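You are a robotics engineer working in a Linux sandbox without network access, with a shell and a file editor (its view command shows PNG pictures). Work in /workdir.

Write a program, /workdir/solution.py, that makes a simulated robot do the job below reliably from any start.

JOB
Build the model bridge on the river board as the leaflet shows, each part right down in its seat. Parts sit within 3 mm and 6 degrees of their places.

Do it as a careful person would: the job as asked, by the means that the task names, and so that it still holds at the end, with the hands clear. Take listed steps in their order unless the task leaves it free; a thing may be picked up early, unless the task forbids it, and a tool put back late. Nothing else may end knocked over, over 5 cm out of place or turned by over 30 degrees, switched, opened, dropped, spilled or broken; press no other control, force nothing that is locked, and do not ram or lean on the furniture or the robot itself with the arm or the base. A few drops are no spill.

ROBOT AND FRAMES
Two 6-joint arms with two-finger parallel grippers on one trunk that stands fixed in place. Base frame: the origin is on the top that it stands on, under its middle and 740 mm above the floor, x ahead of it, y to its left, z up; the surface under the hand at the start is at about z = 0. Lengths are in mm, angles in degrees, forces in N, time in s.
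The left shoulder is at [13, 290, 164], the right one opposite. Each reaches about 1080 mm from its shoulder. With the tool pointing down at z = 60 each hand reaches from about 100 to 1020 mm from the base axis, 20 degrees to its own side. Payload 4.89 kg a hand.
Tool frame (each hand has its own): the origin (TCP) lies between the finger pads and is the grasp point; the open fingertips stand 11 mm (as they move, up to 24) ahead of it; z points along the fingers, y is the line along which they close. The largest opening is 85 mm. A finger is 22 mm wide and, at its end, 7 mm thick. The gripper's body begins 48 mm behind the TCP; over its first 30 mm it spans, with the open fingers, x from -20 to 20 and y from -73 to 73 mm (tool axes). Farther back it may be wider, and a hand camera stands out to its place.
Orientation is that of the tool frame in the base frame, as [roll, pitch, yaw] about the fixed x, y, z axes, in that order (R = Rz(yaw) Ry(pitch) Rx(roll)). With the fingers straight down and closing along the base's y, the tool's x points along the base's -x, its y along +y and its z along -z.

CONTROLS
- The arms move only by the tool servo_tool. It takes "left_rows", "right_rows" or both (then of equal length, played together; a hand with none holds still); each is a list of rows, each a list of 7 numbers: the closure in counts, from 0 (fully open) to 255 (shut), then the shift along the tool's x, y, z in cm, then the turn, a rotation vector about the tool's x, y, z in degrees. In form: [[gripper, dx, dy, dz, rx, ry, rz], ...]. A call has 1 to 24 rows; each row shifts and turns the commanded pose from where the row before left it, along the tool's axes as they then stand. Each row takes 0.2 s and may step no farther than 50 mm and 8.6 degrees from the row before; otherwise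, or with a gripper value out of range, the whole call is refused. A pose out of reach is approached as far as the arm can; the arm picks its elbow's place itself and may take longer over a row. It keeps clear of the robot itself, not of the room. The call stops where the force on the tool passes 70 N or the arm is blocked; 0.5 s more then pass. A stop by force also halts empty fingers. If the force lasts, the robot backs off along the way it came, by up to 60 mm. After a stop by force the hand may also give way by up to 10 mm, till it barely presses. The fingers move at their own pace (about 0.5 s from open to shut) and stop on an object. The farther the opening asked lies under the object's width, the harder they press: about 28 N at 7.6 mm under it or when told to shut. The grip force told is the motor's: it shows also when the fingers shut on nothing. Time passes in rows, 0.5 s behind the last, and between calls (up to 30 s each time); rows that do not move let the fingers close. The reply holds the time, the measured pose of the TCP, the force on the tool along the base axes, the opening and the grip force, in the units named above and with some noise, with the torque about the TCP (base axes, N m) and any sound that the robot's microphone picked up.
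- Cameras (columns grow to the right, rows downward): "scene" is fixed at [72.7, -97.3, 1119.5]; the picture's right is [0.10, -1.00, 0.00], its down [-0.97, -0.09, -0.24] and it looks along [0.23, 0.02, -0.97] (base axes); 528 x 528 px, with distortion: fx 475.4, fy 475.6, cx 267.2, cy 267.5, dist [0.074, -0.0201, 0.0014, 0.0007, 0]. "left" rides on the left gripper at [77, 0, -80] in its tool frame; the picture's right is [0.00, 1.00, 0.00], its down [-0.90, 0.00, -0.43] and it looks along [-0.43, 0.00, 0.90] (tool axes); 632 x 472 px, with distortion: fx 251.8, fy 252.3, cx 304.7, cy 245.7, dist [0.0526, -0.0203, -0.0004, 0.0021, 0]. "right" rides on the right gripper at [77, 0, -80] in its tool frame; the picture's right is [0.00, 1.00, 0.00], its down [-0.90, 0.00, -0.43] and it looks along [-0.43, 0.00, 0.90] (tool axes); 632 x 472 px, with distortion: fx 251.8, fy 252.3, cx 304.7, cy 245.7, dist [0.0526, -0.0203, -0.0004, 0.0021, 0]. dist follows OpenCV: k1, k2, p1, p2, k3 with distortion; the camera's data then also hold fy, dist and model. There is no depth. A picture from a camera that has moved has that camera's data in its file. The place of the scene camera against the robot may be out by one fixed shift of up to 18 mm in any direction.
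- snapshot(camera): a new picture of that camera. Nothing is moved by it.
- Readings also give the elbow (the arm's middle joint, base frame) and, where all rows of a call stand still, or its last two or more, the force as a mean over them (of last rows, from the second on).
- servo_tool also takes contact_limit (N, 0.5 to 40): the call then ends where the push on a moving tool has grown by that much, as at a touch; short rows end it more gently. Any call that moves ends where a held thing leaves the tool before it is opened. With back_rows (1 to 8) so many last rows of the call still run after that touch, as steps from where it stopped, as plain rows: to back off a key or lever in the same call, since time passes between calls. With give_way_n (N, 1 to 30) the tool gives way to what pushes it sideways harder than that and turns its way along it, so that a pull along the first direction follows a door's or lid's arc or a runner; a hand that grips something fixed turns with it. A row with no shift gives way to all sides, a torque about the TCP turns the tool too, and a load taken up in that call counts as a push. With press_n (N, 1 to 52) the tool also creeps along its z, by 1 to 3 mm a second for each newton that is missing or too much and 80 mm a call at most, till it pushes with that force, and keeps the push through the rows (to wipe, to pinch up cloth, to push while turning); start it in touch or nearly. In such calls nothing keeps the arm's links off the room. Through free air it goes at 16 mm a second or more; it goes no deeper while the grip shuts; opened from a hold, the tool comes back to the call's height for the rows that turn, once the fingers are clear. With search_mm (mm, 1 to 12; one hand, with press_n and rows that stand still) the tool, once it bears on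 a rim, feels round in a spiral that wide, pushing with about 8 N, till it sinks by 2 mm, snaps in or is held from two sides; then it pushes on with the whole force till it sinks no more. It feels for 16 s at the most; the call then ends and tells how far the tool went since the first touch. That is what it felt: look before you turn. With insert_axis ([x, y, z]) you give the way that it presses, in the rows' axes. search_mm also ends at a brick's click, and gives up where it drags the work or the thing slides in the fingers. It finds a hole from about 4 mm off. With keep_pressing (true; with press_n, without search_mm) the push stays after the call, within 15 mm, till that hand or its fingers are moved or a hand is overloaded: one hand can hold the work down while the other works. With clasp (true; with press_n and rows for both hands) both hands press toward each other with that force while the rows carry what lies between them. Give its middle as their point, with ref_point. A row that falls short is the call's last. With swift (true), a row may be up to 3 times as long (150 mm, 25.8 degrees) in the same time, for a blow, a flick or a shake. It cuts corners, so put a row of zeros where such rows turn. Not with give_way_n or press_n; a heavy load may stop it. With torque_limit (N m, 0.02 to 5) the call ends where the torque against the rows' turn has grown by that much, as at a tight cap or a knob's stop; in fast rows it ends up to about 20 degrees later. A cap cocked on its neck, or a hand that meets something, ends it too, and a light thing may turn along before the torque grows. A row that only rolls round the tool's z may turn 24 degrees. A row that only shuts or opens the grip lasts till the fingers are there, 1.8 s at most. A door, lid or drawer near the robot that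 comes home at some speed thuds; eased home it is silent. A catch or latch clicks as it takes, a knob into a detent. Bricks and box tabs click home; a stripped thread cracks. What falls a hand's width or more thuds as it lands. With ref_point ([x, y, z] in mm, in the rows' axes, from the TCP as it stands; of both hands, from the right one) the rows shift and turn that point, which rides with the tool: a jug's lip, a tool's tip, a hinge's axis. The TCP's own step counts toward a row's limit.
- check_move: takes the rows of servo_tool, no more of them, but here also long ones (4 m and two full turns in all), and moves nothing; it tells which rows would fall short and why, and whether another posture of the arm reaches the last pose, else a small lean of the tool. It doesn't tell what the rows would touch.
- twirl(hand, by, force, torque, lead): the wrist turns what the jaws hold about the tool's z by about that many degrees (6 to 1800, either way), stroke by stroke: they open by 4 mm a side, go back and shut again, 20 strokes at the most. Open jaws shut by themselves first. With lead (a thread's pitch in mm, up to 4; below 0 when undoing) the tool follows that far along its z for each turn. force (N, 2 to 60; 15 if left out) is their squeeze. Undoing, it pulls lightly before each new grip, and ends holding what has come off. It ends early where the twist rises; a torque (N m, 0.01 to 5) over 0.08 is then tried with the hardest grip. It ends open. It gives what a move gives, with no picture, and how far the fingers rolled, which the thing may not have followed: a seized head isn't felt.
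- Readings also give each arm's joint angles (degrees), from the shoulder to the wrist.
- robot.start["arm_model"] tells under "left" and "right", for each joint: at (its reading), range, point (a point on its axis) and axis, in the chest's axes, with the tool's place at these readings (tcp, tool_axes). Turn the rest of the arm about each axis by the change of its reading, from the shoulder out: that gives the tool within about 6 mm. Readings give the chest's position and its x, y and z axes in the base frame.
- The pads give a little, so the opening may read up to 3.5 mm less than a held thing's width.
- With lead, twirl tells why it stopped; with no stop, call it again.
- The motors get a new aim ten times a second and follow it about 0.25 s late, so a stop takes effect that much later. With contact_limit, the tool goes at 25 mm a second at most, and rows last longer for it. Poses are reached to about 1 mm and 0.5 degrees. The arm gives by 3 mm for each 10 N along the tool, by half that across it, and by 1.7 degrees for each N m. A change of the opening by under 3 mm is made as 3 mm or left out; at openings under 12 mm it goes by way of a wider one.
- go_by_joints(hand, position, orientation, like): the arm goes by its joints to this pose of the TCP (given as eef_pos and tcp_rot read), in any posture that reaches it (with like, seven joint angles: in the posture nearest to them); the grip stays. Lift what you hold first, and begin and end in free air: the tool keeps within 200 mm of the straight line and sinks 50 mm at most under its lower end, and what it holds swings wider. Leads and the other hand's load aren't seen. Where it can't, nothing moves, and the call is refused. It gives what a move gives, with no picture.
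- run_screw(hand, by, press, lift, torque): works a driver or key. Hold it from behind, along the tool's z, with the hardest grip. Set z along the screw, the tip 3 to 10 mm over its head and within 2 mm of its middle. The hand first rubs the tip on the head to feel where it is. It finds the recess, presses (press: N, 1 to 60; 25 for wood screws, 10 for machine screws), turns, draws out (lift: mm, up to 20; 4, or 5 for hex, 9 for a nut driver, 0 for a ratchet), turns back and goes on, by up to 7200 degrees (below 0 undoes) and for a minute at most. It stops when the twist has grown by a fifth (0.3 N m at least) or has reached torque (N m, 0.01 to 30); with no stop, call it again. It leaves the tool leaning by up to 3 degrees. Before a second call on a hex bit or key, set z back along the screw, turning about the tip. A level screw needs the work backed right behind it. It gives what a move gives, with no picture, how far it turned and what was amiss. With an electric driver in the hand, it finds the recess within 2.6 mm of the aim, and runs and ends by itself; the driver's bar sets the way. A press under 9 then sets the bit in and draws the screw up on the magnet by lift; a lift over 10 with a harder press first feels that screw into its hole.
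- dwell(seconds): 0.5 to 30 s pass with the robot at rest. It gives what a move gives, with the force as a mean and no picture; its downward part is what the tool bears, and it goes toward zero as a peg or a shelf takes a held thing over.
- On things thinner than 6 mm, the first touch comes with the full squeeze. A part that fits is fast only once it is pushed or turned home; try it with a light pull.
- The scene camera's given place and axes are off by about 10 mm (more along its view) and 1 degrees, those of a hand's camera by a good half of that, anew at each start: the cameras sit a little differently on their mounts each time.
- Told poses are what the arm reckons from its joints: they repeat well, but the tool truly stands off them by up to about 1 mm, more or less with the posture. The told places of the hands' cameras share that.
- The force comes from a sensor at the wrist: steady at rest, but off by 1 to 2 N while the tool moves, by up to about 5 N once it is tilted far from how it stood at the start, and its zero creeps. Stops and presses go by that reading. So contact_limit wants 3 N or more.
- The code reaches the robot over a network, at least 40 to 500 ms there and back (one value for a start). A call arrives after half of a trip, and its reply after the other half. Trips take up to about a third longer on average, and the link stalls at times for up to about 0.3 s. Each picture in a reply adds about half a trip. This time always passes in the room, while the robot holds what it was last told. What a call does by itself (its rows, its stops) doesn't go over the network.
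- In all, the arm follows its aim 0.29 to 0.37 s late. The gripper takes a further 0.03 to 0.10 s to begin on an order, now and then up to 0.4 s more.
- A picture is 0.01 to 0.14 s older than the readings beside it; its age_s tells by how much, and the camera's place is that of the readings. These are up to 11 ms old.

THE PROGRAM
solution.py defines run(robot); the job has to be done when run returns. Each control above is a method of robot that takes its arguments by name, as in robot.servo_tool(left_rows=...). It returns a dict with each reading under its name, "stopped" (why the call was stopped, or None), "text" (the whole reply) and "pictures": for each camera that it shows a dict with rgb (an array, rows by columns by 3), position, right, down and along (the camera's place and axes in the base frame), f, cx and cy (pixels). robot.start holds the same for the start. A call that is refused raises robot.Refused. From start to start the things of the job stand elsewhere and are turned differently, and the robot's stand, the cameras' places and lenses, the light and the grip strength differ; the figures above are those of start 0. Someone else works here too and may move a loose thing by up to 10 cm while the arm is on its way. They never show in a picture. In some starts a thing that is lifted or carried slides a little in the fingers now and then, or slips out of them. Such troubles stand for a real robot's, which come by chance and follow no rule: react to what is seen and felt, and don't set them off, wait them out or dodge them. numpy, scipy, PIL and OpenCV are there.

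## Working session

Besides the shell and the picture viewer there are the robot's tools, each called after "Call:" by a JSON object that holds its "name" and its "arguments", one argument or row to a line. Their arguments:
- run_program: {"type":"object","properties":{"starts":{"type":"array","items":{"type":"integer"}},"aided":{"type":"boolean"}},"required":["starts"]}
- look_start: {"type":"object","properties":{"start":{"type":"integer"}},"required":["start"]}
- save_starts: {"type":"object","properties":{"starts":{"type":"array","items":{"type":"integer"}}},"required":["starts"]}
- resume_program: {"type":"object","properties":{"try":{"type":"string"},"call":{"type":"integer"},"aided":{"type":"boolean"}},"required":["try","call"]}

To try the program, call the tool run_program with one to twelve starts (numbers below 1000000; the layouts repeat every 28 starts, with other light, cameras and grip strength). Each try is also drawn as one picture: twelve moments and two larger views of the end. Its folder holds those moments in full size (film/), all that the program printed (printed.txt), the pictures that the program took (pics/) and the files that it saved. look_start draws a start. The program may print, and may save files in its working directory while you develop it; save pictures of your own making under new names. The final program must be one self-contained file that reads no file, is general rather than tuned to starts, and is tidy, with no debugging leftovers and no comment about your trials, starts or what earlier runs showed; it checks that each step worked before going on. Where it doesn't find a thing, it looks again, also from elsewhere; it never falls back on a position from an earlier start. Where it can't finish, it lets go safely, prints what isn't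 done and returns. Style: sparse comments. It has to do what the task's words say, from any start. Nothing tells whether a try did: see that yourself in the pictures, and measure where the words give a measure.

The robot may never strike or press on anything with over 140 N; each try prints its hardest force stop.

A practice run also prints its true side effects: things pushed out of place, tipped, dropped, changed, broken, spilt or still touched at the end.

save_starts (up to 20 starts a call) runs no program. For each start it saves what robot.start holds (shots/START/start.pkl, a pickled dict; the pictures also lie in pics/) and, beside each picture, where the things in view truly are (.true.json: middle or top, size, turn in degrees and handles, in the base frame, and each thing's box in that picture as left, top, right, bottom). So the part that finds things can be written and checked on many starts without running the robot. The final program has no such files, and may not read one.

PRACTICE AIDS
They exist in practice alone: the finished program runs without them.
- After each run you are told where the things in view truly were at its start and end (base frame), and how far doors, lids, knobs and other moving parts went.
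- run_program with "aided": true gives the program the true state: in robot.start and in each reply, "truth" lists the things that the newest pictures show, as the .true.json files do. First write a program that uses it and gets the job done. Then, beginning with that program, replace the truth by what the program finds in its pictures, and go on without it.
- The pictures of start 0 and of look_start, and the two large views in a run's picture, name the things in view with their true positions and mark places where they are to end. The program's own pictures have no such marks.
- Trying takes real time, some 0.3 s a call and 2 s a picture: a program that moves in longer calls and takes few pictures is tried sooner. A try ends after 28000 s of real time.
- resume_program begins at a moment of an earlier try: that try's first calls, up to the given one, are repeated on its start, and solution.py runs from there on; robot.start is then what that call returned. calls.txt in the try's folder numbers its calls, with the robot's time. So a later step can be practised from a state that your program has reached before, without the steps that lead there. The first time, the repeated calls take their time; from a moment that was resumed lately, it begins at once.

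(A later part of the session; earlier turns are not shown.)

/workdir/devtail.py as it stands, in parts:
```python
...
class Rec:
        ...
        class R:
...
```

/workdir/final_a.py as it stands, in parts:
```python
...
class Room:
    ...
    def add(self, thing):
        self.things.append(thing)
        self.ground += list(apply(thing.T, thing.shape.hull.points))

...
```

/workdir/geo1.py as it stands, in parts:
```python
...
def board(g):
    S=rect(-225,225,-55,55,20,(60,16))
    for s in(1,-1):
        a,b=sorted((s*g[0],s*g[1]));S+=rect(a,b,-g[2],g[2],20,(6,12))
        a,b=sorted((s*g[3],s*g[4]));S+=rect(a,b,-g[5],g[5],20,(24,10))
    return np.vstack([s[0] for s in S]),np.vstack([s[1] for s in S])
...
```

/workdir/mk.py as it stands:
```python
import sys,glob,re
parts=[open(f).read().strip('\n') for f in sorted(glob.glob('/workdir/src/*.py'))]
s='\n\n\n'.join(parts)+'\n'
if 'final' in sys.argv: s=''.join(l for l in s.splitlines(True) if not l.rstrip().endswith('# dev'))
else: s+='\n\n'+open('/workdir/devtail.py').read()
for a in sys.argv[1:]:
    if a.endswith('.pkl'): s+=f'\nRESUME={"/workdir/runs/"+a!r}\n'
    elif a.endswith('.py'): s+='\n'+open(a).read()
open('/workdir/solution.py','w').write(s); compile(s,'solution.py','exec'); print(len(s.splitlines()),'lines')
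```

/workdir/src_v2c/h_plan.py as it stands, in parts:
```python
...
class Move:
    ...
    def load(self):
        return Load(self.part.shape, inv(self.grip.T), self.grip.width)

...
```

Call:
{"name": "run_program", "arguments": {
  "starts": [136,137,138,139,140,141,142,143,144,145,146,147]
}}

```text
start 136: the program ran to its end; ended at 566 s after 313 calls; force stops 0; side effects: none; picture: runs/044_start136/film.png
truly, at the start (base frame, mm): river board middle [275.0, 20.0, 10.0], turned -90.0 degrees; bridge pier middle [476.0, 396.0, 23.0], turned -12.0 degrees; road ramp middle [207.0, -300.0, 24.0], turned -177.0 degrees; bridge pier middle [325.0, 316.0, 23.0], turned 5.0 degrees; road ramp middle [235.0, -411.0, 24.0], turned 25.0 degrees; bridge truss middle [402.0, -63.0, 48.0], turned -107.0 degrees; bridge truss middle [444.0, -76.0, 48.0], turned -107.0 degrees; cross beam middle [139.0, 22.0, 10.0], turned -70.0 degrees; cross beam middle [502.0, -320.0, 10.0], turned 11.0 degrees; cross beam middle [434.0, -222.0, 10.0], turned 83.0 degrees; leaflet middle [602.0, 41.0, 133.0], turned -92.0 degrees; truss holder middle [423.0, -70.0, 13.0], turned -107.0 degrees
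truly, at the end (base frame, mm): river board middle [275.0, 22.0, 10.0], turned -90.0 degrees; bridge pier middle [276.0, -67.0, 37.0], turned -90.0 degrees; road ramp middle [276.0, 181.0, 38.0], turned -90.0 degrees; bridge pier middle [276.0, 109.0, 37.0], turned 90.0 degrees; road ramp middle [275.0, -138.0, 38.0], turned 90.0 degrees; road deck middle [276.0, 21.0, 55.0], turned 90.0 degrees; bridge truss middle [254.0, 21.0, 89.0], turned -90.0 degrees; bridge truss middle [298.0, 21.0, 89.0], turned -90.0 degrees; cross beam middle [277.0, 63.0, 122.0], turned -90.0 degrees; cross beam middle [277.0, 21.0, 122.0], turned 90.0 degrees; cross beam middle [276.0, -21.0, 122.0], turned 90.0 degrees; truss holder middle [423.0, -70.0, 13.0], turned -107.0 degrees; leaflet middle [602.0, 41.0, 133.0], turned -92.0 degrees
a beam does not seem to be in its seat
The bridge is built.

start 137: the program ran to its end; ended at 491 s after 300 calls; force stops 0; side effects: none; picture: runs/044_start137/film.png
truly, at the start (base frame, mm): river board middle [274.0, 13.0, 10.0], turned -91.0 degrees; bridge pier middle [62.0, 183.0, 23.0], turned -45.0 degrees; bridge pier middle [220.0, 332.0, 23.0], turned -164.0 degrees; road ramp middle [301.0, -279.0, 24.0], turned -154.0 degrees; road deck middle [289.0, 489.0, 7.0], turned 4.0 degrees; bridge truss middle [398.0, 26.0, 48.0], turned -78.0 degrees; bridge truss middle [441.0, 35.0, 48.0], turned -78.0 degrees; cross beam middle [428.0, 208.0, 10.0], turned 3.0 degrees; cross beam middle [500.0, -205.0, 10.0], turned -12.0 degrees; cross beam middle [452.0, -242.0, 10.0], turned 159.0 degrees; leaflet middle [596.0, 107.0, 133.0], turned -90.0 degrees; truss holder middle [419.0, 30.0, 13.0],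 turned -78.0 degrees
truly, at the end (base frame, mm): river board middle [274.0, 14.0, 10.0], turned -92.0 degrees; bridge pier middle [276.0, 102.0, 37.0], turned -92.0 degrees; road ramp middle [278.0, 173.0, 38.0], turned -92.0 degrees; bridge pier middle [271.0, -74.0, 37.0], turned -92.0 degrees; road ramp middle [269.0, -146.0, 38.0], turned 88.0 degrees; road deck middle [273.0, 13.0, 55.0], turned 88.0 degrees; bridge truss middle [295.0, 13.0, 89.0], turned -91.0 degrees; bridge truss middle [251.0, 14.0, 89.0], turned -91.0 degrees; cross beam middle [275.0, 55.0, 122.0], turned 89.0 degrees; cross beam middle [273.0, 13.0, 122.0], turned -91.0 degrees; cross beam middle [272.0, -28.0, 122.0], turned 89.0 degrees; truss holder middle [419.0, 30.0, 13.0], turned -78.0 degrees; leaflet middle [596.0, 107.0, 133.0], turned -90.0 degrees
the pier is no longer where it was
The bridge is built.

start 138: the program ran to its end; ended at 794 s after 393 calls; force stops 0; side effects: none; picture: runs/044_start138/film.png
truly, at the start (base frame, mm): river board middle [245.0, -381.0, 10.0], turned -89.0 degrees; bridge pier middle [462.0, -161.0, 23.0], turned 3.0 degrees; road ramp middle [127.0, -758.0, 24.0], turned 122.0 degrees; bridge pier middle [347.0, -167.0, 23.0], turned -58.0 degrees; road ramp middle [251.0, -852.0, 24.0], turned -86.0 degrees; road deck middle [344.0, -9.0, 7.0], turned 144.0 degrees; bridge truss middle [367.0, -452.0, 48.0], turned -81.0 degrees; bridge truss middle [411.0, -446.0, 48.0], turned -81.0 degrees; cross beam middle [402.0, -207.0, 10.0], turned 176.0 degrees; cross beam middle [338.0, -697.0, 10.0], turned 120.0 degrees; cross beam middle [416.0, -645.0, 10.0], turned 5.0 degrees; antler piece middle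 [315.0, 149.0, 56.0], turned -90.0 degrees; moose muzzle middle [315.0, 187.0, 38.0], turned -90.0 degrees; fir sapling middle [315.0, 225.0, 44.0], turned -90.0 degrees; slotted holder middle [315.0, 225.0, 13.0], turned -90.0 degrees; moose scarf middle [315.0, 263.0, 43.0], turned -90.0 degrees
truly, at the end (base frame, mm): river board middle [245.0, -381.0, 10.0], turned -90.0 degrees; bridge pier middle [245.0, -470.0, 37.0], turned 90.0 degrees; road ramp middle [246.0, -541.0, 38.0], turned 90.0 degrees; bridge pier middle [244.0, -294.0, 37.0], turned -90.0 degrees; road ramp middle [244.0, -222.0, 38.0], turned -90.0 degrees; road deck middle [244.0, -382.0, 55.0], turned 90.0 degrees; bridge truss middle [222.0, -382.0, 89.0], turned -90.0 degrees; bridge truss middle [266.0, -382.0, 89.0], turned -90.0 degrees; cross beam middle [245.0, -424.0, 122.0], turned -90.0 degrees; cross beam middle [245.0, -382.0, 122.0], turned 90.0 degrees; cross beam middle [244.0, -340.0, 122.0], turned 91.0 degrees; truss holder middle [388.0, -449.0, 13.0], turned -81.0 degrees; leaflet middle [604.0, 490.0, 133.0], turned -90.0 degrees; leaflet middle [608.0, -383.0, 133.0], turned -91.0 degrees; fir sapling middle [315.0, 301.0, 44.0], turned -90.0 degrees; moose scarf middle [315.0, 263.0, 43.0], turned -90.0 degrees
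the pier slipped out of the right hand
The bridge is built.

start 139: the program ran to its end; ended at 548 s after 326 calls; force stops 0; side effects: none; picture: runs/044_start139/film.png
truly, at the start (base frame, mm): river board middle [295.0, 31.0, 10.0], turned -90.0 degrees; bridge pier middle [427.0, 177.0, 23.0], turned 36.0 degrees; road ramp middle [186.0, -326.0, 24.0], turned -58.0 degrees; bridge pier middle [364.0, 306.0, 23.0], turned 143.0 degrees; road ramp middle [339.0, -471.0, 24.0], turned -10.0 degrees; road deck middle [296.0, 409.0, 7.0], turned -170.0 degrees; bridge truss middle [410.0, 34.0, 48.0], turned -90.0 degrees; bridge truss middle [454.0, 34.0, 48.0], turned -90.0 degrees; cross beam middle [107.0, 23.0, 10.0], turned -113.0 degrees; cross beam middle [421.0, -121.0, 10.0], turned -112.0 degrees; cross beam middle [483.0, -241.0, 10.0], turned 20.0 degrees; leaflet middle [600.0, 34.0, 133.0], turned -88.0 degrees; truss holder middle [432.0, 34.0, 13.0], turned -90.0 degrees
truly, at the end (base frame, mm): river board middle [295.0, 33.0, 10.0], turned -91.0 degrees; bridge pier middle [294.0, -55.0, 37.0], turned 89.0 degrees; road ramp middle [297.0, 192.0, 38.0], turned -90.0 degrees; bridge pier middle [297.0, 121.0, 37.0], turned 89.0 degrees; road ramp middle [294.0, -127.0, 38.0], turned 89.0 degrees; road deck middle [296.0, 32.0, 55.0], turned -91.0 degrees; bridge truss middle [318.0, 32.0, 89.0], turned -91.0 degrees; bridge truss middle [274.0, 33.0, 89.0], turned -91.0 degrees; cross beam middle [297.0, 74.0, 122.0], turned -91.0 degrees; cross beam middle [296.0, 33.0, 122.0], turned -90.0 degrees; cross beam middle [295.0, -9.0, 122.0], turned 89.0 degrees; truss holder middle [432.0, 34.0, 13.0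], turned -90.0 degrees; leaflet middle [600.0, 34.0, 133.0], turned -88.0 degrees
the pier is no longer where it was
The bridge is built.

start 140: the program ran to its end; ended at 669 s after 388 calls; force stops 0; side effects: none; picture: runs/044_start140/film.png
truly, at the start (base frame, mm): river board middle [198.0, 80.0, 10.0], turned 75.0 degrees; bridge pier middle [454.0, 220.0, 23.0], turned -143.0 degrees; road ramp middle [203.0, -286.0, 24.0], turned 10.0 degrees; bridge pier middle [461.0, 317.0, 23.0], turned -171.0 degrees; road ramp middle [366.0, -448.0, 24.0], turned 16.0 degrees; road deck middle [290.0, 425.0, 7.0], turned -31.0 degrees; bridge truss middle [410.0, -4.0, 48.0], turned -113.0 degrees; bridge truss middle [451.0, -21.0, 48.0], turned -113.0 degrees; cross beam middle [445.0, 116.0, 10.0], turned -127.0 degrees; cross beam middle [450.0, -378.0, 10.0], turned -112.0 degrees; cross beam middle [488.0, -232.0, 10.0], turned -99.0 degrees; leaflet middle [615.0, 6.0, 133.0], turned -89.0 degrees; truss holder middle [430.0, -13.0, 13.0], turned -113.0 degrees
truly, at the end (base frame, mm): river board middle [198.0, 79.0, 10.0], turned 74.0 degrees; bridge pier middle [174.0, -6.0, 37.0], turned -106.0 degrees; road ramp middle [241.0, 233.0, 38.0], turned -106.0 degrees; bridge pier middle [222.0, 163.0, 37.0], turned -105.0 degrees; road ramp middle [155.0, -75.0, 38.0], turned 75.0 degrees; road deck middle [198.0, 78.0, 55.0], turned -106.0 degrees; bridge truss middle [219.0, 72.0, 89.0], turned -105.0 degrees; bridge truss middle [176.0, 84.0, 89.0], turned -105.0 degrees; cross beam middle [209.0, 118.0, 122.0], turned -105.0 degrees; cross beam middle [186.0, 38.0, 122.0], turned -105.0 degrees; cross beam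 middle [197.0, 78.0, 122.0], turned -105.0 degrees; truss holder middle [430.0, -13.0, 13.0], turned -113.0 degrees; leaflet middle [615.0, 6.0, 133.0], turned -89.0 degrees
the ramp would not go into its seat
The bridge is built.

start 141: the program ran to its end; ended at 558 s after 309 calls; force stops 0; side effects: none; picture: runs/044_start141/film.png
truly, at the start (base frame, mm): river board middle [192.0, 110.0, 10.0], turned -91.0 degrees; bridge pier middle [301.0, 169.0, 23.0], turned -13.0 degrees; road ramp middle [353.0, -344.0, 24.0], turned 146.0 degrees; bridge pier middle [77.0, 217.0, 23.0], turned 141.0 degrees; road ramp middle [176.0, -337.0, 24.0], turned -48.0 degrees; bridge truss middle [294.0, -36.0, 48.0], turned -80.0 degrees; bridge truss middle [337.0, -29.0, 48.0], turned -80.0 degrees; cross beam middle [272.0, -248.0, 10.0], turned 88.0 degrees; cross beam middle [79.0, -79.0, 10.0], turned -118.0 degrees; cross beam middle [457.0, -226.0, 10.0], turned 173.0 degrees; leaflet middle [502.0, 117.0, 133.0], turned -87.0 degrees; truss holder middle [315.0, -33.0, 13.0], turned -80.0 degrees
truly, at the end (base frame, mm): river board middle [192.0, 110.0, 10.0], turned -91.0 degrees; bridge pier middle [194.0, 198.0, 37.0], turned -91.0 degrees; road ramp middle [188.0, -50.0, 38.0], turned 89.0 degrees; bridge pier middle [190.0, 21.0, 37.0], turned 89.0 degrees; road ramp middle [196.0, 269.0, 38.0], turned -91.0 degrees; road deck middle [192.0, 109.0, 55.0], turned 89.0 degrees; bridge truss middle [171.0, 109.0, 89.0], turned -91.0 degrees; bridge truss middle [215.0, 108.0, 89.0], turned -91.0 degrees; cross beam middle [191.0, 67.0, 122.0], turned 89.0 degrees; cross beam middle [194.0, 151.0, 122.0], turned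 -91.0 degrees; cross beam middle [192.0, 109.0, 122.0], turned 89.0 degrees; truss holder middle [315.0, -33.0, 13.0], turned -80.0 degrees; leaflet middle [502.0, 117.0, 133.0], turned -87.0 degrees
The bridge is built.

start 142: the program ran to its end; ended at 497 s after 282 calls; force stops 0; side effects: none; picture: runs/044_start142/film.png
truly, at the start (base frame, mm): river board middle [199.0, 34.0, 10.0], turned 80.0 degrees; bridge pier middle [314.0, 323.0, 23.0], turned -107.0 degrees; road ramp middle [282.0, -327.0, 24.0], turned 92.0 degrees; bridge pier middle [409.0, 339.0, 23.0], turned 141.0 degrees; road ramp middle [121.0, -297.0, 24.0], turned 140.0 degrees; road deck middle [387.0, 471.0, 7.0], turned -20.0 degrees; bridge truss middle [348.0, 44.0, 48.0], turned -97.0 degrees; bridge truss middle [392.0, 39.0, 48.0], turned -97.0 degrees; cross beam middle [395.0, -198.0, 10.0], turned -140.0 degrees; cross beam middle [355.0, -92.0, 10.0], turned -59.0 degrees; cross beam middle [461.0, -264.0, 10.0], turned 53.0 degrees; leaflet middle [556.0, 60.0, 133.0], turned -87.0 degrees; truss holder middle [370.0, 42.0, 13.0], turned -97.0 degrees
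truly, at the end (base frame, mm): river board middle [200.0, 35.0, 10.0], turned 80.0 degrees; bridge pier middle [216.0, 121.0, 37.0], turned -100.0 degrees; road ramp middle [172.0, -122.0, 38.0], turned 80.0 degrees; bridge pier middle [184.0, -52.0, 37.0], turned 80.0 degrees; road ramp middle [228.0, 192.0, 38.0], turned -100.0 degrees; road deck middle [200.0, 34.0, 55.0], turned -100.0 degrees; bridge truss middle [178.0, 39.0, 89.0], turned -100.0 degrees; bridge truss middle [222.0, 31.0, 89.0], turned -100.0 degrees; cross beam middle [193.0, -6.0, 122.0], turned -100.0 degrees; cross beam middle [207.0, 76.0, 122.0], turned -100.0 degrees; cross beam middle [201.0, 35.0, 122.0], turned 80.0 degrees; truss holder middle [370.0, 42.0, 13.0], turned -97.0 degrees; leaflet middle [556.0, 60.0, 133.0], turned -87.0 degrees
The bridge is built.

start 143: the program ran to its end; ended at 472 s after 319 calls; force stops 0; side effects: none; picture: runs/044_start143/film.png
truly, at the start (base frame, mm): river board middle [189.0, 3.0, 10.0], turned -85.0 degrees; bridge pier middle [86.0, 264.0, 23.0], turned -86.0 degrees; road ramp middle [411.0, -296.0, 24.0], turned 17.0 degrees; road ramp middle [327.0, -454.0, 24.0], turned -171.0 degrees; road deck middle [461.0, 329.0, 7.0], turned 13.0 degrees; bridge truss middle [307.0, 47.0, 48.0], turned -85.0 degrees; bridge truss middle [351.0, 50.0, 48.0], turned -85.0 degrees; cross beam middle [328.0, -234.0, 10.0], turned 92.0 degrees; cross beam middle [373.0, -112.0, 10.0], turned -24.0 degrees; cross beam middle [316.0, -184.0, 10.0], turned -107.0 degrees; leaflet middle [561.0, 18.0, 133.0], turned -89.0 degrees; truss holder middle [329.0, 49.0, 13.0], turned -85.0 degrees
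truly, at the end (base frame, mm): river board middle [189.0, 2.0, 10.0], turned -85.0 degrees; bridge pier middle [196.0, -86.0, 37.0], turned -85.0 degrees; road ramp middle [203.0, -157.0, 38.0], turned 95.0 degrees; bridge pier middle [181.0, 89.0, 37.0], turned -85.0 degrees; road ramp middle [174.0, 161.0, 38.0], turned -85.0 degrees; road deck middle [188.0, 1.0, 55.0], turned 95.0 degrees; bridge truss middle [166.0, -1.0, 89.0], turned -85.0 degrees; bridge truss middle [210.0, 3.0, 89.0], turned -85.0 degrees; cross beam middle [191.0, -41.0, 122.0], turned 95.0 degrees; cross beam middle [184.0, 43.0, 122.0], turned -84.0 degrees; cross beam middle [188.0, 1.0, 122.0], turned -85.0 degrees; truss holder middle [329.0, 49.0, 13.0], turned -85.0 degrees; leaflet middle [561.0, 18.0, 133.0], turned -89.0 degrees
the ramp slipped out of the right hand
The bridge is built.

start 144: the program ran to its end; ended at 422 s after 272 calls; force stops 0; side effects: none; picture: runs/044_start144/film.png
truly, at the start (base frame, mm): river board middle [198.0, -32.0, 10.0], turned -87.0 degrees; bridge pier middle [374.0, 240.0, 23.0], turned 160.0 degrees; road ramp middle [446.0, -395.0, 24.0], turned 125.0 degrees; bridge pier middle [449.0, 330.0, 23.0], turned -65.0 degrees; road ramp middle [322.0, -337.0, 24.0], turned 176.0 degrees; road deck middle [229.0, 450.0, 7.0], turned -10.0 degrees; bridge truss middle [381.0, 17.0, 48.0], turned -69.0 degrees; bridge truss middle [422.0, 33.0, 48.0], turned -69.0 degrees; cross beam middle [343.0, 145.0, 10.0], turned -153.0 degrees; cross beam middle [301.0, -240.0, 10.0], turned -160.0 degrees; cross beam middle [418.0, -116.0, 10.0], turned 176.0 degrees; leaflet middle [596.0, 41.0, 133.0], turned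 -91.0 degrees; truss holder middle [401.0, 25.0, 13.0], turned -69.0 degrees
truly, at the end (base frame, mm): river board middle [198.0, -32.0, 10.0], turned -88.0 degrees; bridge pier middle [194.0, 56.0, 37.0], turned 92.0 degrees; road ramp middle [205.0, -192.0, 38.0], turned 93.0 degrees; bridge pier middle [202.0, -120.0, 37.0], turned -88.0 degrees; road ramp middle [191.0, 127.0, 38.0], turned -88.0 degrees; road deck middle [198.0, -33.0, 55.0], turned -87.0 degrees; bridge truss middle [220.0, -31.0, 89.0], turned -87.0 degrees; bridge truss middle [176.0, -34.0, 89.0], turned -87.0 degrees; cross beam middle [197.0, 9.0, 122.0], turned -87.0 degrees; cross beam middle [200.0, -74.0, 122.0], turned -87.0 degrees; cross beam middle [198.0, -33.0, 122.0], turned 93.0 degrees; truss holder middle [401.0, 25.0, 13.0], turned -69.0 degrees; antler piece middle [315.0, 549.0, 56.0], turned -90.0 degrees; slotted holder middle [315.0, 625.0, 13.0], turned -90.0 degrees; leaflet middle [596.0, 41.0, 133.0], turned -91.0 degrees
The bridge is built.

start 145: the program ran to its end; ended at 533 s after 320 calls; force stops 0; side effects: none; picture: runs/044_start145/film.png
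truly, at the start (base frame, mm): river board middle [140.0, 68.0, 10.0], turned -91.0 degrees; bridge pier middle [307.0, 236.0, 23.0], turned 21.0 degrees; road ramp middle [221.0, -219.0, 24.0], turned -8.0 degrees; bridge pier middle [-82.0, 80.0, 23.0], turned -135.0 degrees; road ramp middle [350.0, -345.0, 24.0], turned -122.0 degrees; road deck middle [218.0, 410.0, 7.0], turned -43.0 degrees; bridge truss middle [264.0, 65.0, 48.0], turned -110.0 degrees; bridge truss middle [306.0, 50.0, 48.0], turned -110.0 degrees; cross beam middle [244.0, 239.0, 10.0], turned 49.0 degrees; cross beam middle [376.0, -234.0, 10.0], turned -92.0 degrees; leaflet middle [457.0, 51.0, 133.0], turned -90.0 degrees; truss holder middle [285.0, 57.0, 13.0], turned -110.0 degrees
truly, at the end (base frame, mm): river board middle [140.0, 68.0, 10.0], turned -91.0 degrees; bridge pier middle [141.0, 156.0, 37.0], turned 89.0 degrees; road ramp middle [137.0, -92.0, 38.0], turned 89.0 degrees; bridge pier middle [138.0, -20.0, 37.0], turned 89.0 degrees; road ramp middle [143.0, 228.0, 38.0], turned -91.0 degrees; road deck middle [139.0, 68.0, 55.0], turned 89.0 degrees; bridge truss middle [161.0, 68.0, 89.0], turned -91.0 degrees; bridge truss middle [117.0, 69.0, 89.0], turned -91.0 degrees; cross beam middle [140.0, 110.0, 122.0], turned 89.0 degrees; cross beam middle [139.0, 68.0, 122.0], turned 89.0 degrees; cross beam middle [139.0, 27.0, 122.0], turned -91.0 degrees; truss holder middle [285.0, 57.0, 13.0], turned -110.0 degrees; leaflet middle [457.0, 51.0, 133.0], turned -90.0 degrees
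a beam does not seem to be in its seat
The bridge is built.

start 146: the program ran to its end; ended at 699 s after 374 calls; force stops 0; side effects: none; picture: runs/044_start146/film.png
truly, at the start (base frame, mm): river board middle [240.0, 14.0, 10.0], turned -84.0 degrees; bridge pier middle [455.0, 230.0, 23.0], turned 22.0 degrees; road ramp middle [390.0, -265.0, 24.0], turned -33.0 degrees; bridge pier middle [384.0, 195.0, 23.0], turned -38.0 degrees; road ramp middle [256.0, -320.0, 24.0], turned -7.0 degrees; road deck middle [232.0, 404.0, 7.0], turned 148.0 degrees; bridge truss middle [409.0, -64.0, 48.0], turned -75.0 degrees; bridge truss middle [451.0, -52.0, 48.0], turned -75.0 degrees; cross beam middle [506.0, -329.0, 10.0], turned 50.0 degrees; cross beam middle [396.0, -170.0, 10.0], turned 87.0 degrees; cross beam middle [535.0, -239.0, 10.0], turned 123.0 degrees; truss holder middle [430.0, -58.0, 13.0], turned -75.0 degrees; leaflet middle [613.0, 79.0, 133.0], turned -91.0 degrees
truly, at the end (base frame, mm): river board middle [243.0, 15.0, 10.0], turned -86.0 degrees; bridge pier middle [249.0, -73.0, 37.0], turned -86.0 degrees; road ramp middle [231.0, 174.0, 38.0], turned -85.0 degrees; bridge pier middle [236.0, 102.0, 37.0], turned -86.0 degrees; road ramp middle [255.0, -145.0, 38.0], turned 94.0 degrees; road deck middle [243.0, 14.0, 55.0], turned 94.0 degrees; bridge truss middle [221.0, 12.0, 89.0], turned -86.0 degrees; bridge truss middle [265.0, 16.0, 89.0], turned -86.0 degrees; cross beam middle [246.0, -28.0, 122.0], turned 94.0 degrees; cross beam middle [243.0, 14.0, 122.0], turned 94.0 degrees; cross beam middle [240.0, 55.0, 122.0], turned 94.0 degrees; truss holder middle [429.0, -59.0, 13.0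], turned -75.0 degrees; leaflet middle [613.0, 79.0, 133.0], turned -91.0 degrees
the pier is no longer where it was
the pier slipped out of the left hand
The bridge is built.

start 147: the program ran to its end; ended at 440 s after 285 calls; force stops 0; side effects: none; picture: runs/044_start147/film.png
truly, at the start (base frame, mm): river board middle [259.0, -13.0, 10.0], turned 88.0 degrees; bridge pier middle [149.0, 277.0, 23.0], turned 1.0 degrees; road ramp middle [498.0, -285.0, 24.0], turned -109.0 degrees; bridge pier middle [285.0, 257.0, 23.0], turned -112.0 degrees; road deck middle [242.0, 430.0, 7.0], turned -11.0 degrees; bridge truss middle [377.0, 78.0, 48.0], turned -88.0 degrees; bridge truss middle [421.0, 79.0, 48.0], turned -88.0 degrees; cross beam middle [430.0, -209.0, 10.0], turned 15.0 degrees; cross beam middle [415.0, -351.0, 10.0], turned 14.0 degrees; cross beam middle [410.0, -76.0, 10.0], turned -160.0 degrees; leaflet middle [604.0, 20.0, 133.0], turned -90.0 degrees; truss holder middle [399.0, 79.0, 13.0], turned -88.0 degrees
truly, at the end (base frame, mm): river board middle [260.0, -12.0, 10.0], turned 88.0 degrees; bridge pier middle [257.0, -100.0, 37.0], turned 88.0 degrees; road ramp middle [265.0, 147.0, 38.0], turned -92.0 degrees; bridge pier middle [263.0, 75.0, 37.0], turned -92.0 degrees; road ramp middle [255.0, -172.0, 38.0], turned 88.0 degrees; road deck middle [260.0, -13.0, 55.0], turned -92.0 degrees; bridge truss middle [238.0, -12.0, 89.0], turned -92.0 degrees; bridge truss middle [282.0, -14.0, 89.0], turned -92.0 degrees; cross beam middle [260.0, -13.0, 122.0], turned 88.0 degrees; cross beam middle [259.0, -55.0, 122.0], turned 88.0 degrees; cross beam middle [262.0, 29.0, 122.0], turned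 -92.0 degrees; truss holder middle [399.0, 79.0, 13.0], turned -89.0 degrees; antler piece middle [315.0, 549.0, 56.0], turned -90.0 degrees; moose muzzle middle [315.0, 587.0, 38.0], turned -90.0 degrees; fir sapling middle [315.0, 625.0, 44.0], turned -90.0 degrees; leaflet middle [604.0, 20.0, 133.0], turned -90.0 degrees
the pier is no longer where it was
The bridge is built.
```

```bash
cd /workdir && ls runs/044_start140 runs/044_start140/film | head -40; cat res.py | head -40
```

```text
runs/044_start140:
calls.txt
film
film.png
pics
printed.txt
solution.py

runs/044_start140/film:
00_0s.png
01_24s.png
02_62s.png
03_88s.png
04_118s.png
05_168s.png
06_209s.png
07_293s.png
08_372s.png
09_461s.png
10_634s.png
11_669s.png
import sys,glob,re
for d in sorted(glob.glob(f'/workdir/runs/{sys.argv[1]}_*'),key=lambda d:int(d.split('start')[-1])):
    L=open(d+'/trace.txt').read().splitlines()
    c=lambda p:sum(bool(re.search(p,l)) for l in L)
    rise={}
    for l in L:
        w=l.split()
        if w[1]=='rise': rise[w[2]]=max(rise.get(w[2],-9),float(w[3]))
    print(d.split('/')[-1],'calls',L[-1].split()[0],'moves',c(' move '),'press',c(' press '),'felt',c(' felt '),'stop',c('STOP'),'rise',rise)
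    for l in L:
        if 'SETBACK' in l: print('    ',l[:130])
```

View /workdir/runs/044_start140/film.png

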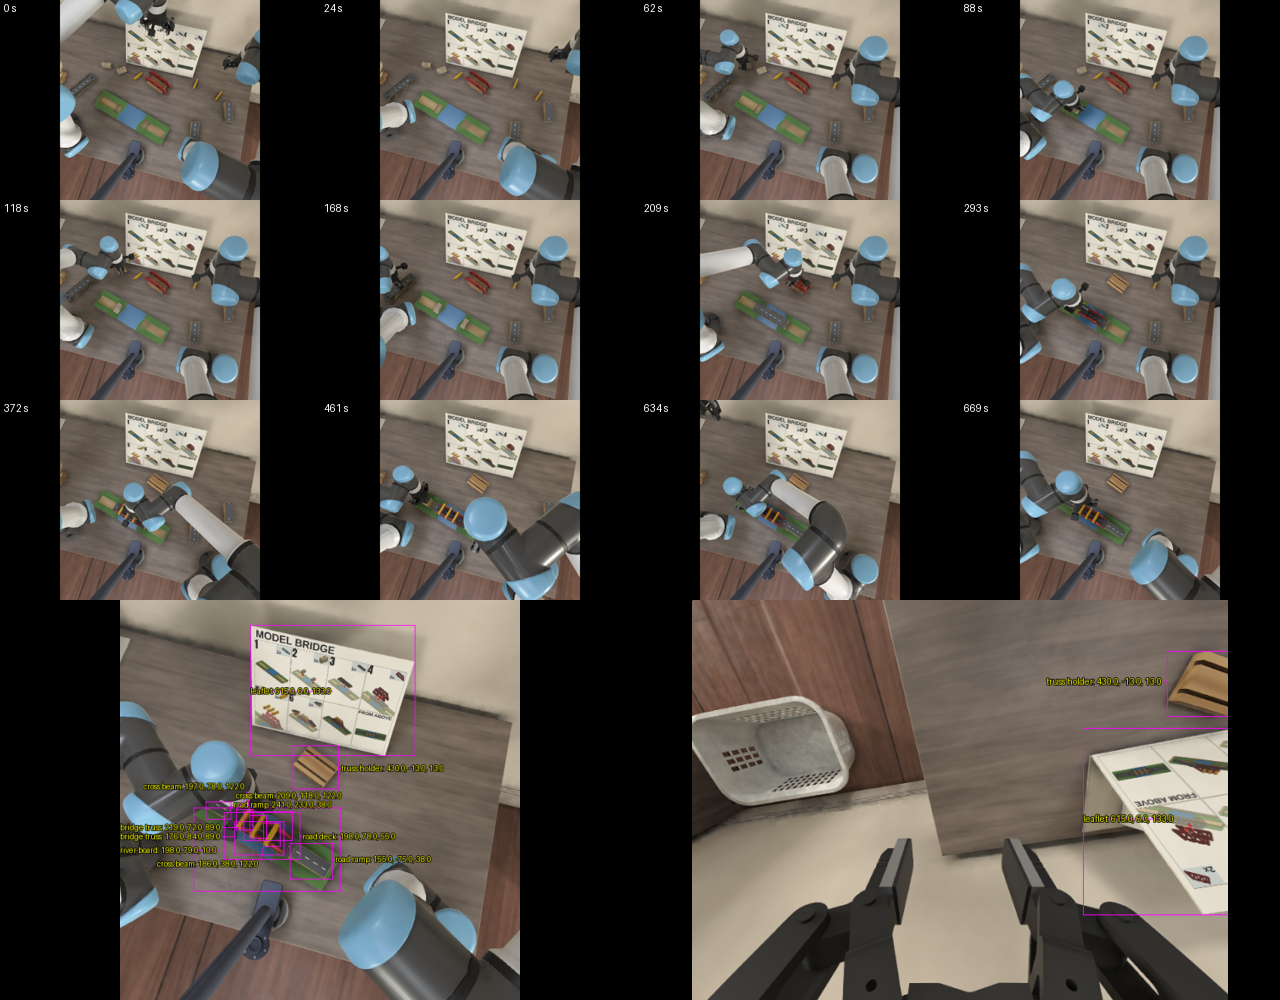

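```bash
cd /workdir && cat > endchk.py <<'E'
import numpy as np,sys
S={'p':[(88,0,37),(-88,0,37)],'d':[(0,0,55)],'t':[(0,22,89),(0,-22,89)],'b':[(x,0,122) for x in(0,42,-42)],'r':[(160,0,38),(-160,0,38)]}
for line in sys.stdin:
    name,board,*parts=line.strip().split(';'); bx,by,ba=map(float,board.split()); a=np.radians(ba); R=np.array([[np.cos(a),np.sin(a)],[-np.sin(a),np.cos(a)]])
    wd=wa=wz=0; used=set()
    for p in parts:
        k,*v=p.split(); x,y,z,t=map(float,v); q=np.r_[R@[x-bx,y-by],z]; i=int(np.argmin([np.linalg.norm(q-s) for s in S[k]])); used.add((k,i))
        want=ba+(180*(S[k][i][0]>0) if k=='r' else 0); per=360 if k=='r' else 180
        wd=max(wd,np.linalg.norm(q-S[k][i])); wz=max(wz,abs(z-S[k][i][2])); wa=max(wa,abs((t-want+per/2)%per-per/2))
    print(name,len(used),'seats filled; worst %.1f mm, height %.0f mm, %.0f deg'%(wd,wz,wa))
E
python endchk.py <<'E'
136;275 22 -90;p 276 -67 37 -90;r 276 181 38 -90;p 276 109 37 90;r 275 -138 38 90;d 276 21 55 90;t 254 21 89 -90;t 298 21 89 -90;b 277 63 122 -90;b 277 21 122 90;b 276 -21 122 90
137;274 14 -92;p 276 102 37 -92;r 278 173 38 -92;p 271 -74 37 -92;r 269 -146 38 88;d 273 13 55 88;t 295 13 89 -91;t 251 14 89 -91;b 275 55 122 89;b 273 13 122 -91;b 272 -28 122 89
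138;245 -381 -90;p 245 -470 37 90;r 246 -541 38 90;p 244 -294 37 -90;r 244 -222 38 -90;d 244 -382 55 90;t 222 -382 89 -90;t 266 -382 89 -90;b 245 -424 122 -90;b 245 -382 122 90;b 244 -340 122 91
139;295 33 -91;p 294 -55 37 89;r 297 192 38 -90;p 297 121 37 89;r 294 -127 38 89;d 296 32 55 -91;t 318 32 89 -91;t 274 33 89 -91;b 297 74 122 -91;b 296 33 122 -90;b 295 -9 122 89
140;198 79 74;p 174 -6 37 -106;r 241 233 38 -106;p 222 163 37 -105;r 155 -75 38 75;d 198 78 55 -106;t 219 72 89 -105;t 176 84 89 -105;b 209 118 122 -105;b 186 38 122 -105;b 197 78 122 -105
141;192 110 -91;p 194 198 37 -91;r 188 -50 38 89;p 190 21 37 89;r 196 269 38 -91;d 192 109 55 89;t 171 109 89 -91;t 215 108 89 -91;b 191 67 122 89;b 194 151 122 -91;b 192 109 122 89
142;200 35 80;p 216 121 37 -100;r 172 -122 38 80;p 184 -52 37 80;r 228 192 38 -100;d 200 34 55 -100;t 178 39 89 -100;t 222 31 89 -100;b 193 -6 122 -100;b 207 76 122 -100;b 201 35 122 80
143;189 2 -85;p 196 -86 37 -85;r 203 -157 38 95;p 181 89 37 -85;r 174 161 38 -85;d 188 1 55 95;t 166 -1 89 -85;t 210 3 89 -85;b 191 -41 122 95;b 184 43 122 -84;b 188 1 122 -85
144;198 -32 -88;p 194 56 37 92;r 205 -192 38 93;p 202 -120 37 -88;r 191 127 38 -88;d 198 -33 55 -87;t 220 -31 89 -87;t 176 -34 89 -87;b 197 9 122 -87;b 200 -74 122 -87;b 198 -33 122 93
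145;140 68 -91;p 141 156 37 89;r 137 -92 38 89;p 138 -20 37 89;r 143 228 38 -91;d 139 68 55 89;t 161 68 89 -91;t 117 69 89 -91;b 140 110 122 89;b 139 68 122 89;b 139 27 122 -91
146;243 15 -86;p 249 -73 37 -86;r 231 174 38 -85;p 236 102 37 -86;r 255 -145 38 94;d 243 14 55 94;t 221 12 89 -86;t 265 16 89 -86;b 246 -28 122 94;b 243 14 122 94;b 240 55 122 94
147;260 -12 88;p 257 -100 37 88;r 265 147 38 -92;p 263 75 37 -92;r 255 -172 38 88;d 260 -13 55 -92;t 238 -12 89 -92;t 282 -14 89 -92;b 260 -13 122 88;b 259 -55 122 88;b 262 29 122 -92
E
python mk.py
```

```text
136 10 seats filled; worst 2.2 mm, height 0 mm, 0 deg
137 10 seats filled; worst 1.8 mm, height 0 mm, 1 deg
138 10 seats filled; worst 1.4 mm, height 0 mm, 1 deg
139 10 seats filled; worst 1.8 mm, height 0 mm, 1 deg
140 10 seats filled; worst 1.5 mm, height 0 mm, 1 deg
141 10 seats filled; worst 1.9 mm, height 0 mm, 0 deg
142 10 seats filled; worst 1.0 mm, height 0 mm, 0 deg
143 10 seats filled; worst 2.0 mm, height 0 mm, 1 deg
144 10 seats filled; worst 1.7 mm, height 0 mm, 1 deg
145 10 seats filled; worst 1.2 mm, height 0 mm, 0 deg
146 10 seats filled; worst 1.9 mm, height 0 mm, 1 deg
147 10 seats filled; worst 1.2 mm, height 0 mm, 0 deg
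2403 lines
```

Call:
{"name": "run_program", "arguments": {
  "starts": [140,136,145,146]
}}

```text
start 140: the program ran to its end; ended at 513 s after 294 calls; force stops 0; side effects: none; picture: runs/045_start140/film.png
truly, at the start (base frame, mm): river board middle [198.0, 80.0, 10.0], turned 75.0 degrees; bridge pier middle [454.0, 220.0, 23.0], turned -143.0 degrees; road ramp middle [203.0, -286.0, 24.0], turned 10.0 degrees; bridge pier middle [461.0, 317.0, 23.0], turned -171.0 degrees; road ramp middle [366.0, -448.0, 24.0], turned 16.0 degrees; road deck middle [290.0, 425.0, 7.0], turned -31.0 degrees; bridge truss middle [410.0, -4.0, 48.0], turned -113.0 degrees; bridge truss middle [451.0, -21.0, 48.0], turned -113.0 degrees; cross beam middle [445.0, 116.0, 10.0], turned -127.0 degrees; cross beam middle [450.0, -378.0, 10.0], turned -112.0 degrees; cross beam middle [488.0, -232.0, 10.0], turned -99.0 degrees; leaflet middle [615.0, 6.0, 133.0], turned -89.0 degrees; truss holder middle [430.0, -13.0, 13.0], turned -113.0 degrees
truly, at the end (base frame, mm): river board middle [198.0, 80.0, 10.0], turned 75.0 degrees; bridge pier middle [175.0, -5.0, 37.0], turned -105.0 degrees; road ramp middle [240.0, 234.0, 38.0], turned -105.0 degrees; bridge pier middle [221.0, 165.0, 37.0], turned -105.0 degrees; road ramp middle [156.0, -73.0, 38.0], turned 75.0 degrees; road deck middle [198.0, 80.0, 55.0], turned -105.0 degrees; bridge truss middle [219.0, 75.0, 89.0], turned -105.0 degrees; bridge truss middle [177.0, 86.0, 89.0], turned -105.0 degrees; cross beam middle [209.0, 121.0, 122.0], turned -105.0 degrees; cross beam middle [187.0, 40.0, 122.0], turned -105.0 degrees; cross beam middle [198.0, 80.0, 122.0], turned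 -105.0 degrees; truss holder middle [430.0, -13.0, 13.0], turned -113.0 degrees; leaflet middle [615.0, 6.0, 133.0], turned -89.0 degrees
The bridge is built.

start 136: the program ran to its end; ended at 532 s after 285 calls; force stops 0; side effects: none; picture: runs/045_start136/film.png
truly, at the start (base frame, mm): river board middle [275.0, 20.0, 10.0], turned -90.0 degrees; bridge pier middle [476.0, 396.0, 23.0], turned -12.0 degrees; road ramp middle [207.0, -300.0, 24.0], turned -177.0 degrees; bridge pier middle [325.0, 316.0, 23.0], turned 5.0 degrees; road ramp middle [235.0, -411.0, 24.0], turned 25.0 degrees; bridge truss middle [402.0, -63.0, 48.0], turned -107.0 degrees; bridge truss middle [444.0, -76.0, 48.0], turned -107.0 degrees; cross beam middle [139.0, 22.0, 10.0], turned -70.0 degrees; cross beam middle [502.0, -320.0, 10.0], turned 11.0 degrees; cross beam middle [434.0, -222.0, 10.0], turned 83.0 degrees; leaflet middle [602.0, 41.0, 133.0], turned -92.0 degrees; truss holder middle [423.0, -70.0, 13.0], turned -107.0 degrees
truly, at the end (base frame, mm): river board middle [275.0, 21.0, 10.0], turned -90.0 degrees; bridge pier middle [275.0, -66.0, 37.0], turned -90.0 degrees; road ramp middle [276.0, 181.0, 38.0], turned -90.0 degrees; bridge pier middle [276.0, 110.0, 37.0], turned 90.0 degrees; road ramp middle [275.0, -138.0, 38.0], turned 90.0 degrees; road deck middle [276.0, 22.0, 55.0], turned 90.0 degrees; bridge truss middle [254.0, 22.0, 89.0], turned -90.0 degrees; bridge truss middle [298.0, 21.0, 89.0], turned -90.0 degrees; cross beam middle [276.0, 63.0, 122.0], turned -90.0 degrees; cross beam middle [276.0, 22.0, 122.0], turned 90.0 degrees; cross beam middle [276.0, -20.0, 122.0], turned 89.0 degrees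; truss holder middle [423.0, -70.0, 13.0], turned -107.0 degrees; leaflet middle [602.0, 41.0, 133.0], turned -92.0 degrees
The bridge is built.

start 145: the program ran to its end; ended at 508 s after 304 calls; force stops 0; side effects: none; picture: runs/045_start145/film.png
truly, at the start (base frame, mm): river board middle [140.0, 68.0, 10.0], turned -91.0 degrees; bridge pier middle [307.0, 236.0, 23.0], turned 21.0 degrees; road ramp middle [221.0, -219.0, 24.0], turned -8.0 degrees; bridge pier middle [-82.0, 80.0, 23.0], turned -135.0 degrees; road ramp middle [350.0, -345.0, 24.0], turned -122.0 degrees; road deck middle [218.0, 410.0, 7.0], turned -43.0 degrees; bridge truss middle [264.0, 65.0, 48.0], turned -110.0 degrees; bridge truss middle [306.0, 50.0, 48.0], turned -110.0 degrees; cross beam middle [244.0, 239.0, 10.0], turned 49.0 degrees; cross beam middle [376.0, -234.0, 10.0], turned -92.0 degrees; leaflet middle [457.0, 51.0, 133.0], turned -90.0 degrees; truss holder middle [285.0, 57.0, 13.0], turned -110.0 degrees
truly, at the end (base frame, mm): river board middle [141.0, 68.0, 10.0], turned -91.0 degrees; bridge pier middle [142.0, 156.0, 37.0], turned 89.0 degrees; road ramp middle [138.0, -92.0, 38.0], turned 89.0 degrees; bridge pier middle [140.0, -20.0, 37.0], turned 89.0 degrees; road ramp middle [142.0, 228.0, 38.0], turned -91.0 degrees; road deck middle [141.0, 67.0, 55.0], turned 89.0 degrees; bridge truss middle [163.0, 67.0, 89.0], turned -91.0 degrees; bridge truss middle [119.0, 67.0, 89.0], turned -91.0 degrees; cross beam middle [141.0, 109.0, 122.0], turned 89.0 degrees; cross beam middle [141.0, 67.0, 122.0], turned 90.0 degrees; cross beam middle [141.0, 26.0, 122.0], turned -90.0 degrees; truss holder middle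 [285.0, 57.0, 13.0], turned -110.0 degrees; leaflet middle [457.0, 51.0, 133.0], turned -90.0 degrees
The bridge is built.

start 146: the program ran to its end; ended at 544 s after 280 calls; force stops 0; side effects: none; picture: runs/045_start146/film.png
truly, at the start (base frame, mm): river board middle [240.0, 14.0, 10.0], turned -84.0 degrees; bridge pier middle [455.0, 230.0, 23.0], turned 22.0 degrees; road ramp middle [390.0, -265.0, 24.0], turned -33.0 degrees; bridge pier middle [384.0, 195.0, 23.0], turned -38.0 degrees; road ramp middle [256.0, -320.0, 24.0], turned -7.0 degrees; road deck middle [232.0, 404.0, 7.0], turned 148.0 degrees; bridge truss middle [409.0, -64.0, 48.0], turned -75.0 degrees; bridge truss middle [451.0, -52.0, 48.0], turned -75.0 degrees; cross beam middle [506.0, -329.0, 10.0], turned 50.0 degrees; cross beam middle [396.0, -170.0, 10.0], turned 87.0 degrees; cross beam middle [535.0, -239.0, 10.0], turned 123.0 degrees; truss holder middle [430.0, -58.0, 13.0], turned -75.0 degrees; leaflet middle [613.0, 79.0, 133.0], turned -91.0 degrees
truly, at the end (base frame, mm): river board middle [239.0, 15.0, 10.0], turned -85.0 degrees; bridge pier middle [248.0, -72.0, 37.0], turned 96.0 degrees; road ramp middle [224.0, 174.0, 38.0], turned -84.0 degrees; bridge pier middle [231.0, 103.0, 37.0], turned -84.0 degrees; road ramp middle [255.0, -144.0, 38.0], turned 95.0 degrees; road deck middle [240.0, 16.0, 55.0], turned 95.0 degrees; bridge truss middle [218.0, 14.0, 89.0], turned -85.0 degrees; bridge truss middle [262.0, 18.0, 89.0], turned -85.0 degrees; cross beam middle [244.0, -26.0, 122.0], turned 96.0 degrees; cross beam middle [240.0, 16.0, 122.0], turned 96.0 degrees; cross beam middle [235.0, 58.0, 122.0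], turned 95.0 degrees; truss holder middle [430.0, -58.0, 13.0], turned -75.0 degrees; leaflet middle [613.0, 79.0, 133.0], turned -91.0 degrees
The bridge is built.
```

```bash
cd /workdir && cp final_a.py solution.py && grep snapshot runs/044_start140/calls.txt | tail -32 | tr '\n' ';'; ls runs/044_start140/pics | tail -64 | grep png | tr '\n' ' '; cat runs/044_start140/pics/$(ls runs/044_start140/pics | grep json | tail -1)
```

```text
168 291.0 s snapshot;171 295.1 s snapshot;177 305.5 s snapshot;184 318.8 s snapshot;191 330.5 s snapshot;194 334.7 s snapshot;200 344.9 s snapshot;204 351.6 s snapshot;211 362.9 s snapshot;214 367.1 s snapshot;220 377.6 s snapshot;227 391.0 s snapshot;236 406.5 s snapshot;239 410.6 s snapshot;245 420.0 s snapshot;257 437.5 s snapshot;269 456.6 s snapshot;281 475.2 s snapshot;293 494.0 s snapshot;311 534.0 s snapshot;314 538.2 s snapshot;319 550.1 s snapshot;328 563.9 s snapshot;335 574.4 s snapshot;343 589.0 s snapshot;350 604.4 s snapshot;354 609.4 s snapshot;364 628.6 s snapshot;371 639.1 s snapshot;379 652.5 s snapshot;384 662.4 s snapshot;387 666.7 s snapshot;201_left.png 205_left.png 211_left.png 219_right.png 227_right.png 230_right.png 236_right.png 241_right.png 248_right.png 251_right.png 258_right.png 265_left.png 275_left.png 278_left.png 285_left.png 298_left.png 310_left.png 323_left.png 336_left.png 355_left.png 358_left.png 364_right.png 373_right.png 381_right.png 389_right.png 397_right.png 401_right.png 411_right.png 419_right.png 427_right.png 432_left.png 435_left.png {"position": [141.2, 76.2, 318.5], "right": [-0.0356, 0.9993, -0.0062], "down": [0.9007, 0.0347, 0.433], "along": [0.4329, 0.0098, -0.9014], "f": 251.8, "cx": 304.7, "cy": 245.7, "fy": 252.3, "dist": [0.0526, -0.0203, -0.0004, 0.0021, 0], "model": "radial",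 "age_s": 0.034}
```

```bash
cd /workdir && python - <<'E'
import cv2,numpy as np,json
ims=[]
for n in '265_left 275_left 278_left 285_left 298_left 310_left 323_left 336_left'.split():
    im=cv2.imread(f'runs/044_start140/pics/{n}.png'); j=json.load(open(f'runs/044_start140/pics/{n}.json')); print(n,j['position'],j['right'],j['along'])
    ims.append(cv2.resize(im,None,fx=0.6,fy=0.6,interpolation=cv2.INTER_AREA))
cv2.imwrite('t.png',np.vstack([np.hstack(ims[:4]),np.hstack(ims[4:])]))
E
sed -n 236,270p runs/044_start140/calls.txt | tr '\n' ';'; grep -n "ramp" runs/045_start140/trace.txt | cut -c1-150 | head -14
```

```text
265_left [138.0, -294.0, 171.4] [-0.1551, 0.9879, -0.0095] [0.4361, 0.0598, -0.8979]
275_left [314.5, 299.5, 168.0] [0.9652, -0.2616, -0.0016] [-0.1137, -0.414, -0.9032]
278_left [257.5, 297.0, 141.0] [0.9656, -0.2601, 0.0083] [-0.1053, -0.4195, -0.9016]
285_left [256.5, 295.1, 144.7] [0.9677, -0.2521, 0.0008] [-0.1052, -0.4064, -0.9076]
298_left [263.6, 322.3, 148.8] [0.9658, -0.2589, 0.0051] [-0.1044, -0.4075, -0.9072]
310_left [261.7, 324.5, 149.8] [0.9655, -0.2592, 0.0256] [-0.0881, -0.4177, -0.9044]
323_left [262.0, 323.3, 150.4] [0.9671, -0.253, 0.0238] [-0.0864, -0.4153, -0.9056]
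336_left [261.7, 323.8, 150.5] [0.9668, -0.2541, 0.0257] [-0.0835, -0.4094, -0.9086]
236 406.5 s snapshot;237 408.2 s servo_tool;238 410.4 s servo_tool;239 410.6 s snapshot;240 412.3 s servo_tool;241 415.0 s servo_tool;242 416.7 s servo_tool;243 418.1 s servo_tool;244 419.7 s servo_tool;245 420.0 s snapshot;246 421.3 s servo_tool;247 422.5 s servo_tool;248 424.6 s servo_tool;249 426.8 s servo_tool;250 428.4 s servo_tool;251 429.9 s servo_tool;252 430.9 s servo_tool;253 432.6 s servo_tool;254 434.2 s servo_tool;255 435.6 s servo_tool;256 437.3 s servo_tool;257 437.5 s snapshot;258 438.8 s servo_tool;259 440.4 s servo_tool;260 442.5 s servo_tool;261 444.9 s servo_tool;262 446.5 s servo_tool;263 447.9 s servo_tool;264 449.1 s servo_tool;265 451.6 s servo_tool;266 453.2 s servo_tool;267 454.7 s servo_tool;268 456.4 s servo_tool;269 456.6 s snapshot;270 457.9 s servo_tool;16:#30 found ramp [202.1 -286.6] 8.62 0.64 0.80 1.00
24:#36 found ramp [363.9 -447.8] 15.40 0.61 0.78 1.00
176:#229   chart ramp left 2.31 True True 16
177:#229 move ramp left 2.31 [216.0 -284.1 32.9] 8.62 0.74 64 to [240.1 233.5 14.3] True
178:#236 confirm ramp 0.58 0.87 1.00 210 [1.2 0.3 0.2 0.6 0.0 1.6]
189:#256 SEATED ramp 192 0.65 [0.5 0.4 -0.1 0.8 -0.9 0.4] 0.77 [0.4 7.5 0.2 15.3 -1.0 5.9] 447.60
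190:#256   rise ramp 1.01 -1.28
192:#256   chart ramp right 2.87 True True 39
193:#256 move ramp right 2.87 [375.6 -444.4 35.1] 195.46 9.52 64 to [156.4 -72.6 14.5] True
194:#261 confirm ramp 0.72 0.85 1.00 210 [2.0 -0.1 0.9 0.3 -0.9 0.5]
206:#285 SEATED ramp 192 0.74 [1.1 0.1 1.2 -0.1 -1.0 -0.0] 0.78 [3.2 0.4 5.0 0.1 -2.0 0.1] 497.80
207:#285   rise ramp 2.22 0.15
216:#290   still ramp 122 0.71 [0.5 0.7 -0.5 0.8 -1.1 0.2] 0.84 [24.0 10.0 6.8 18.9 0.8 6.9] 505.90
217:#290   rise ramp 0.91 -1.88
```

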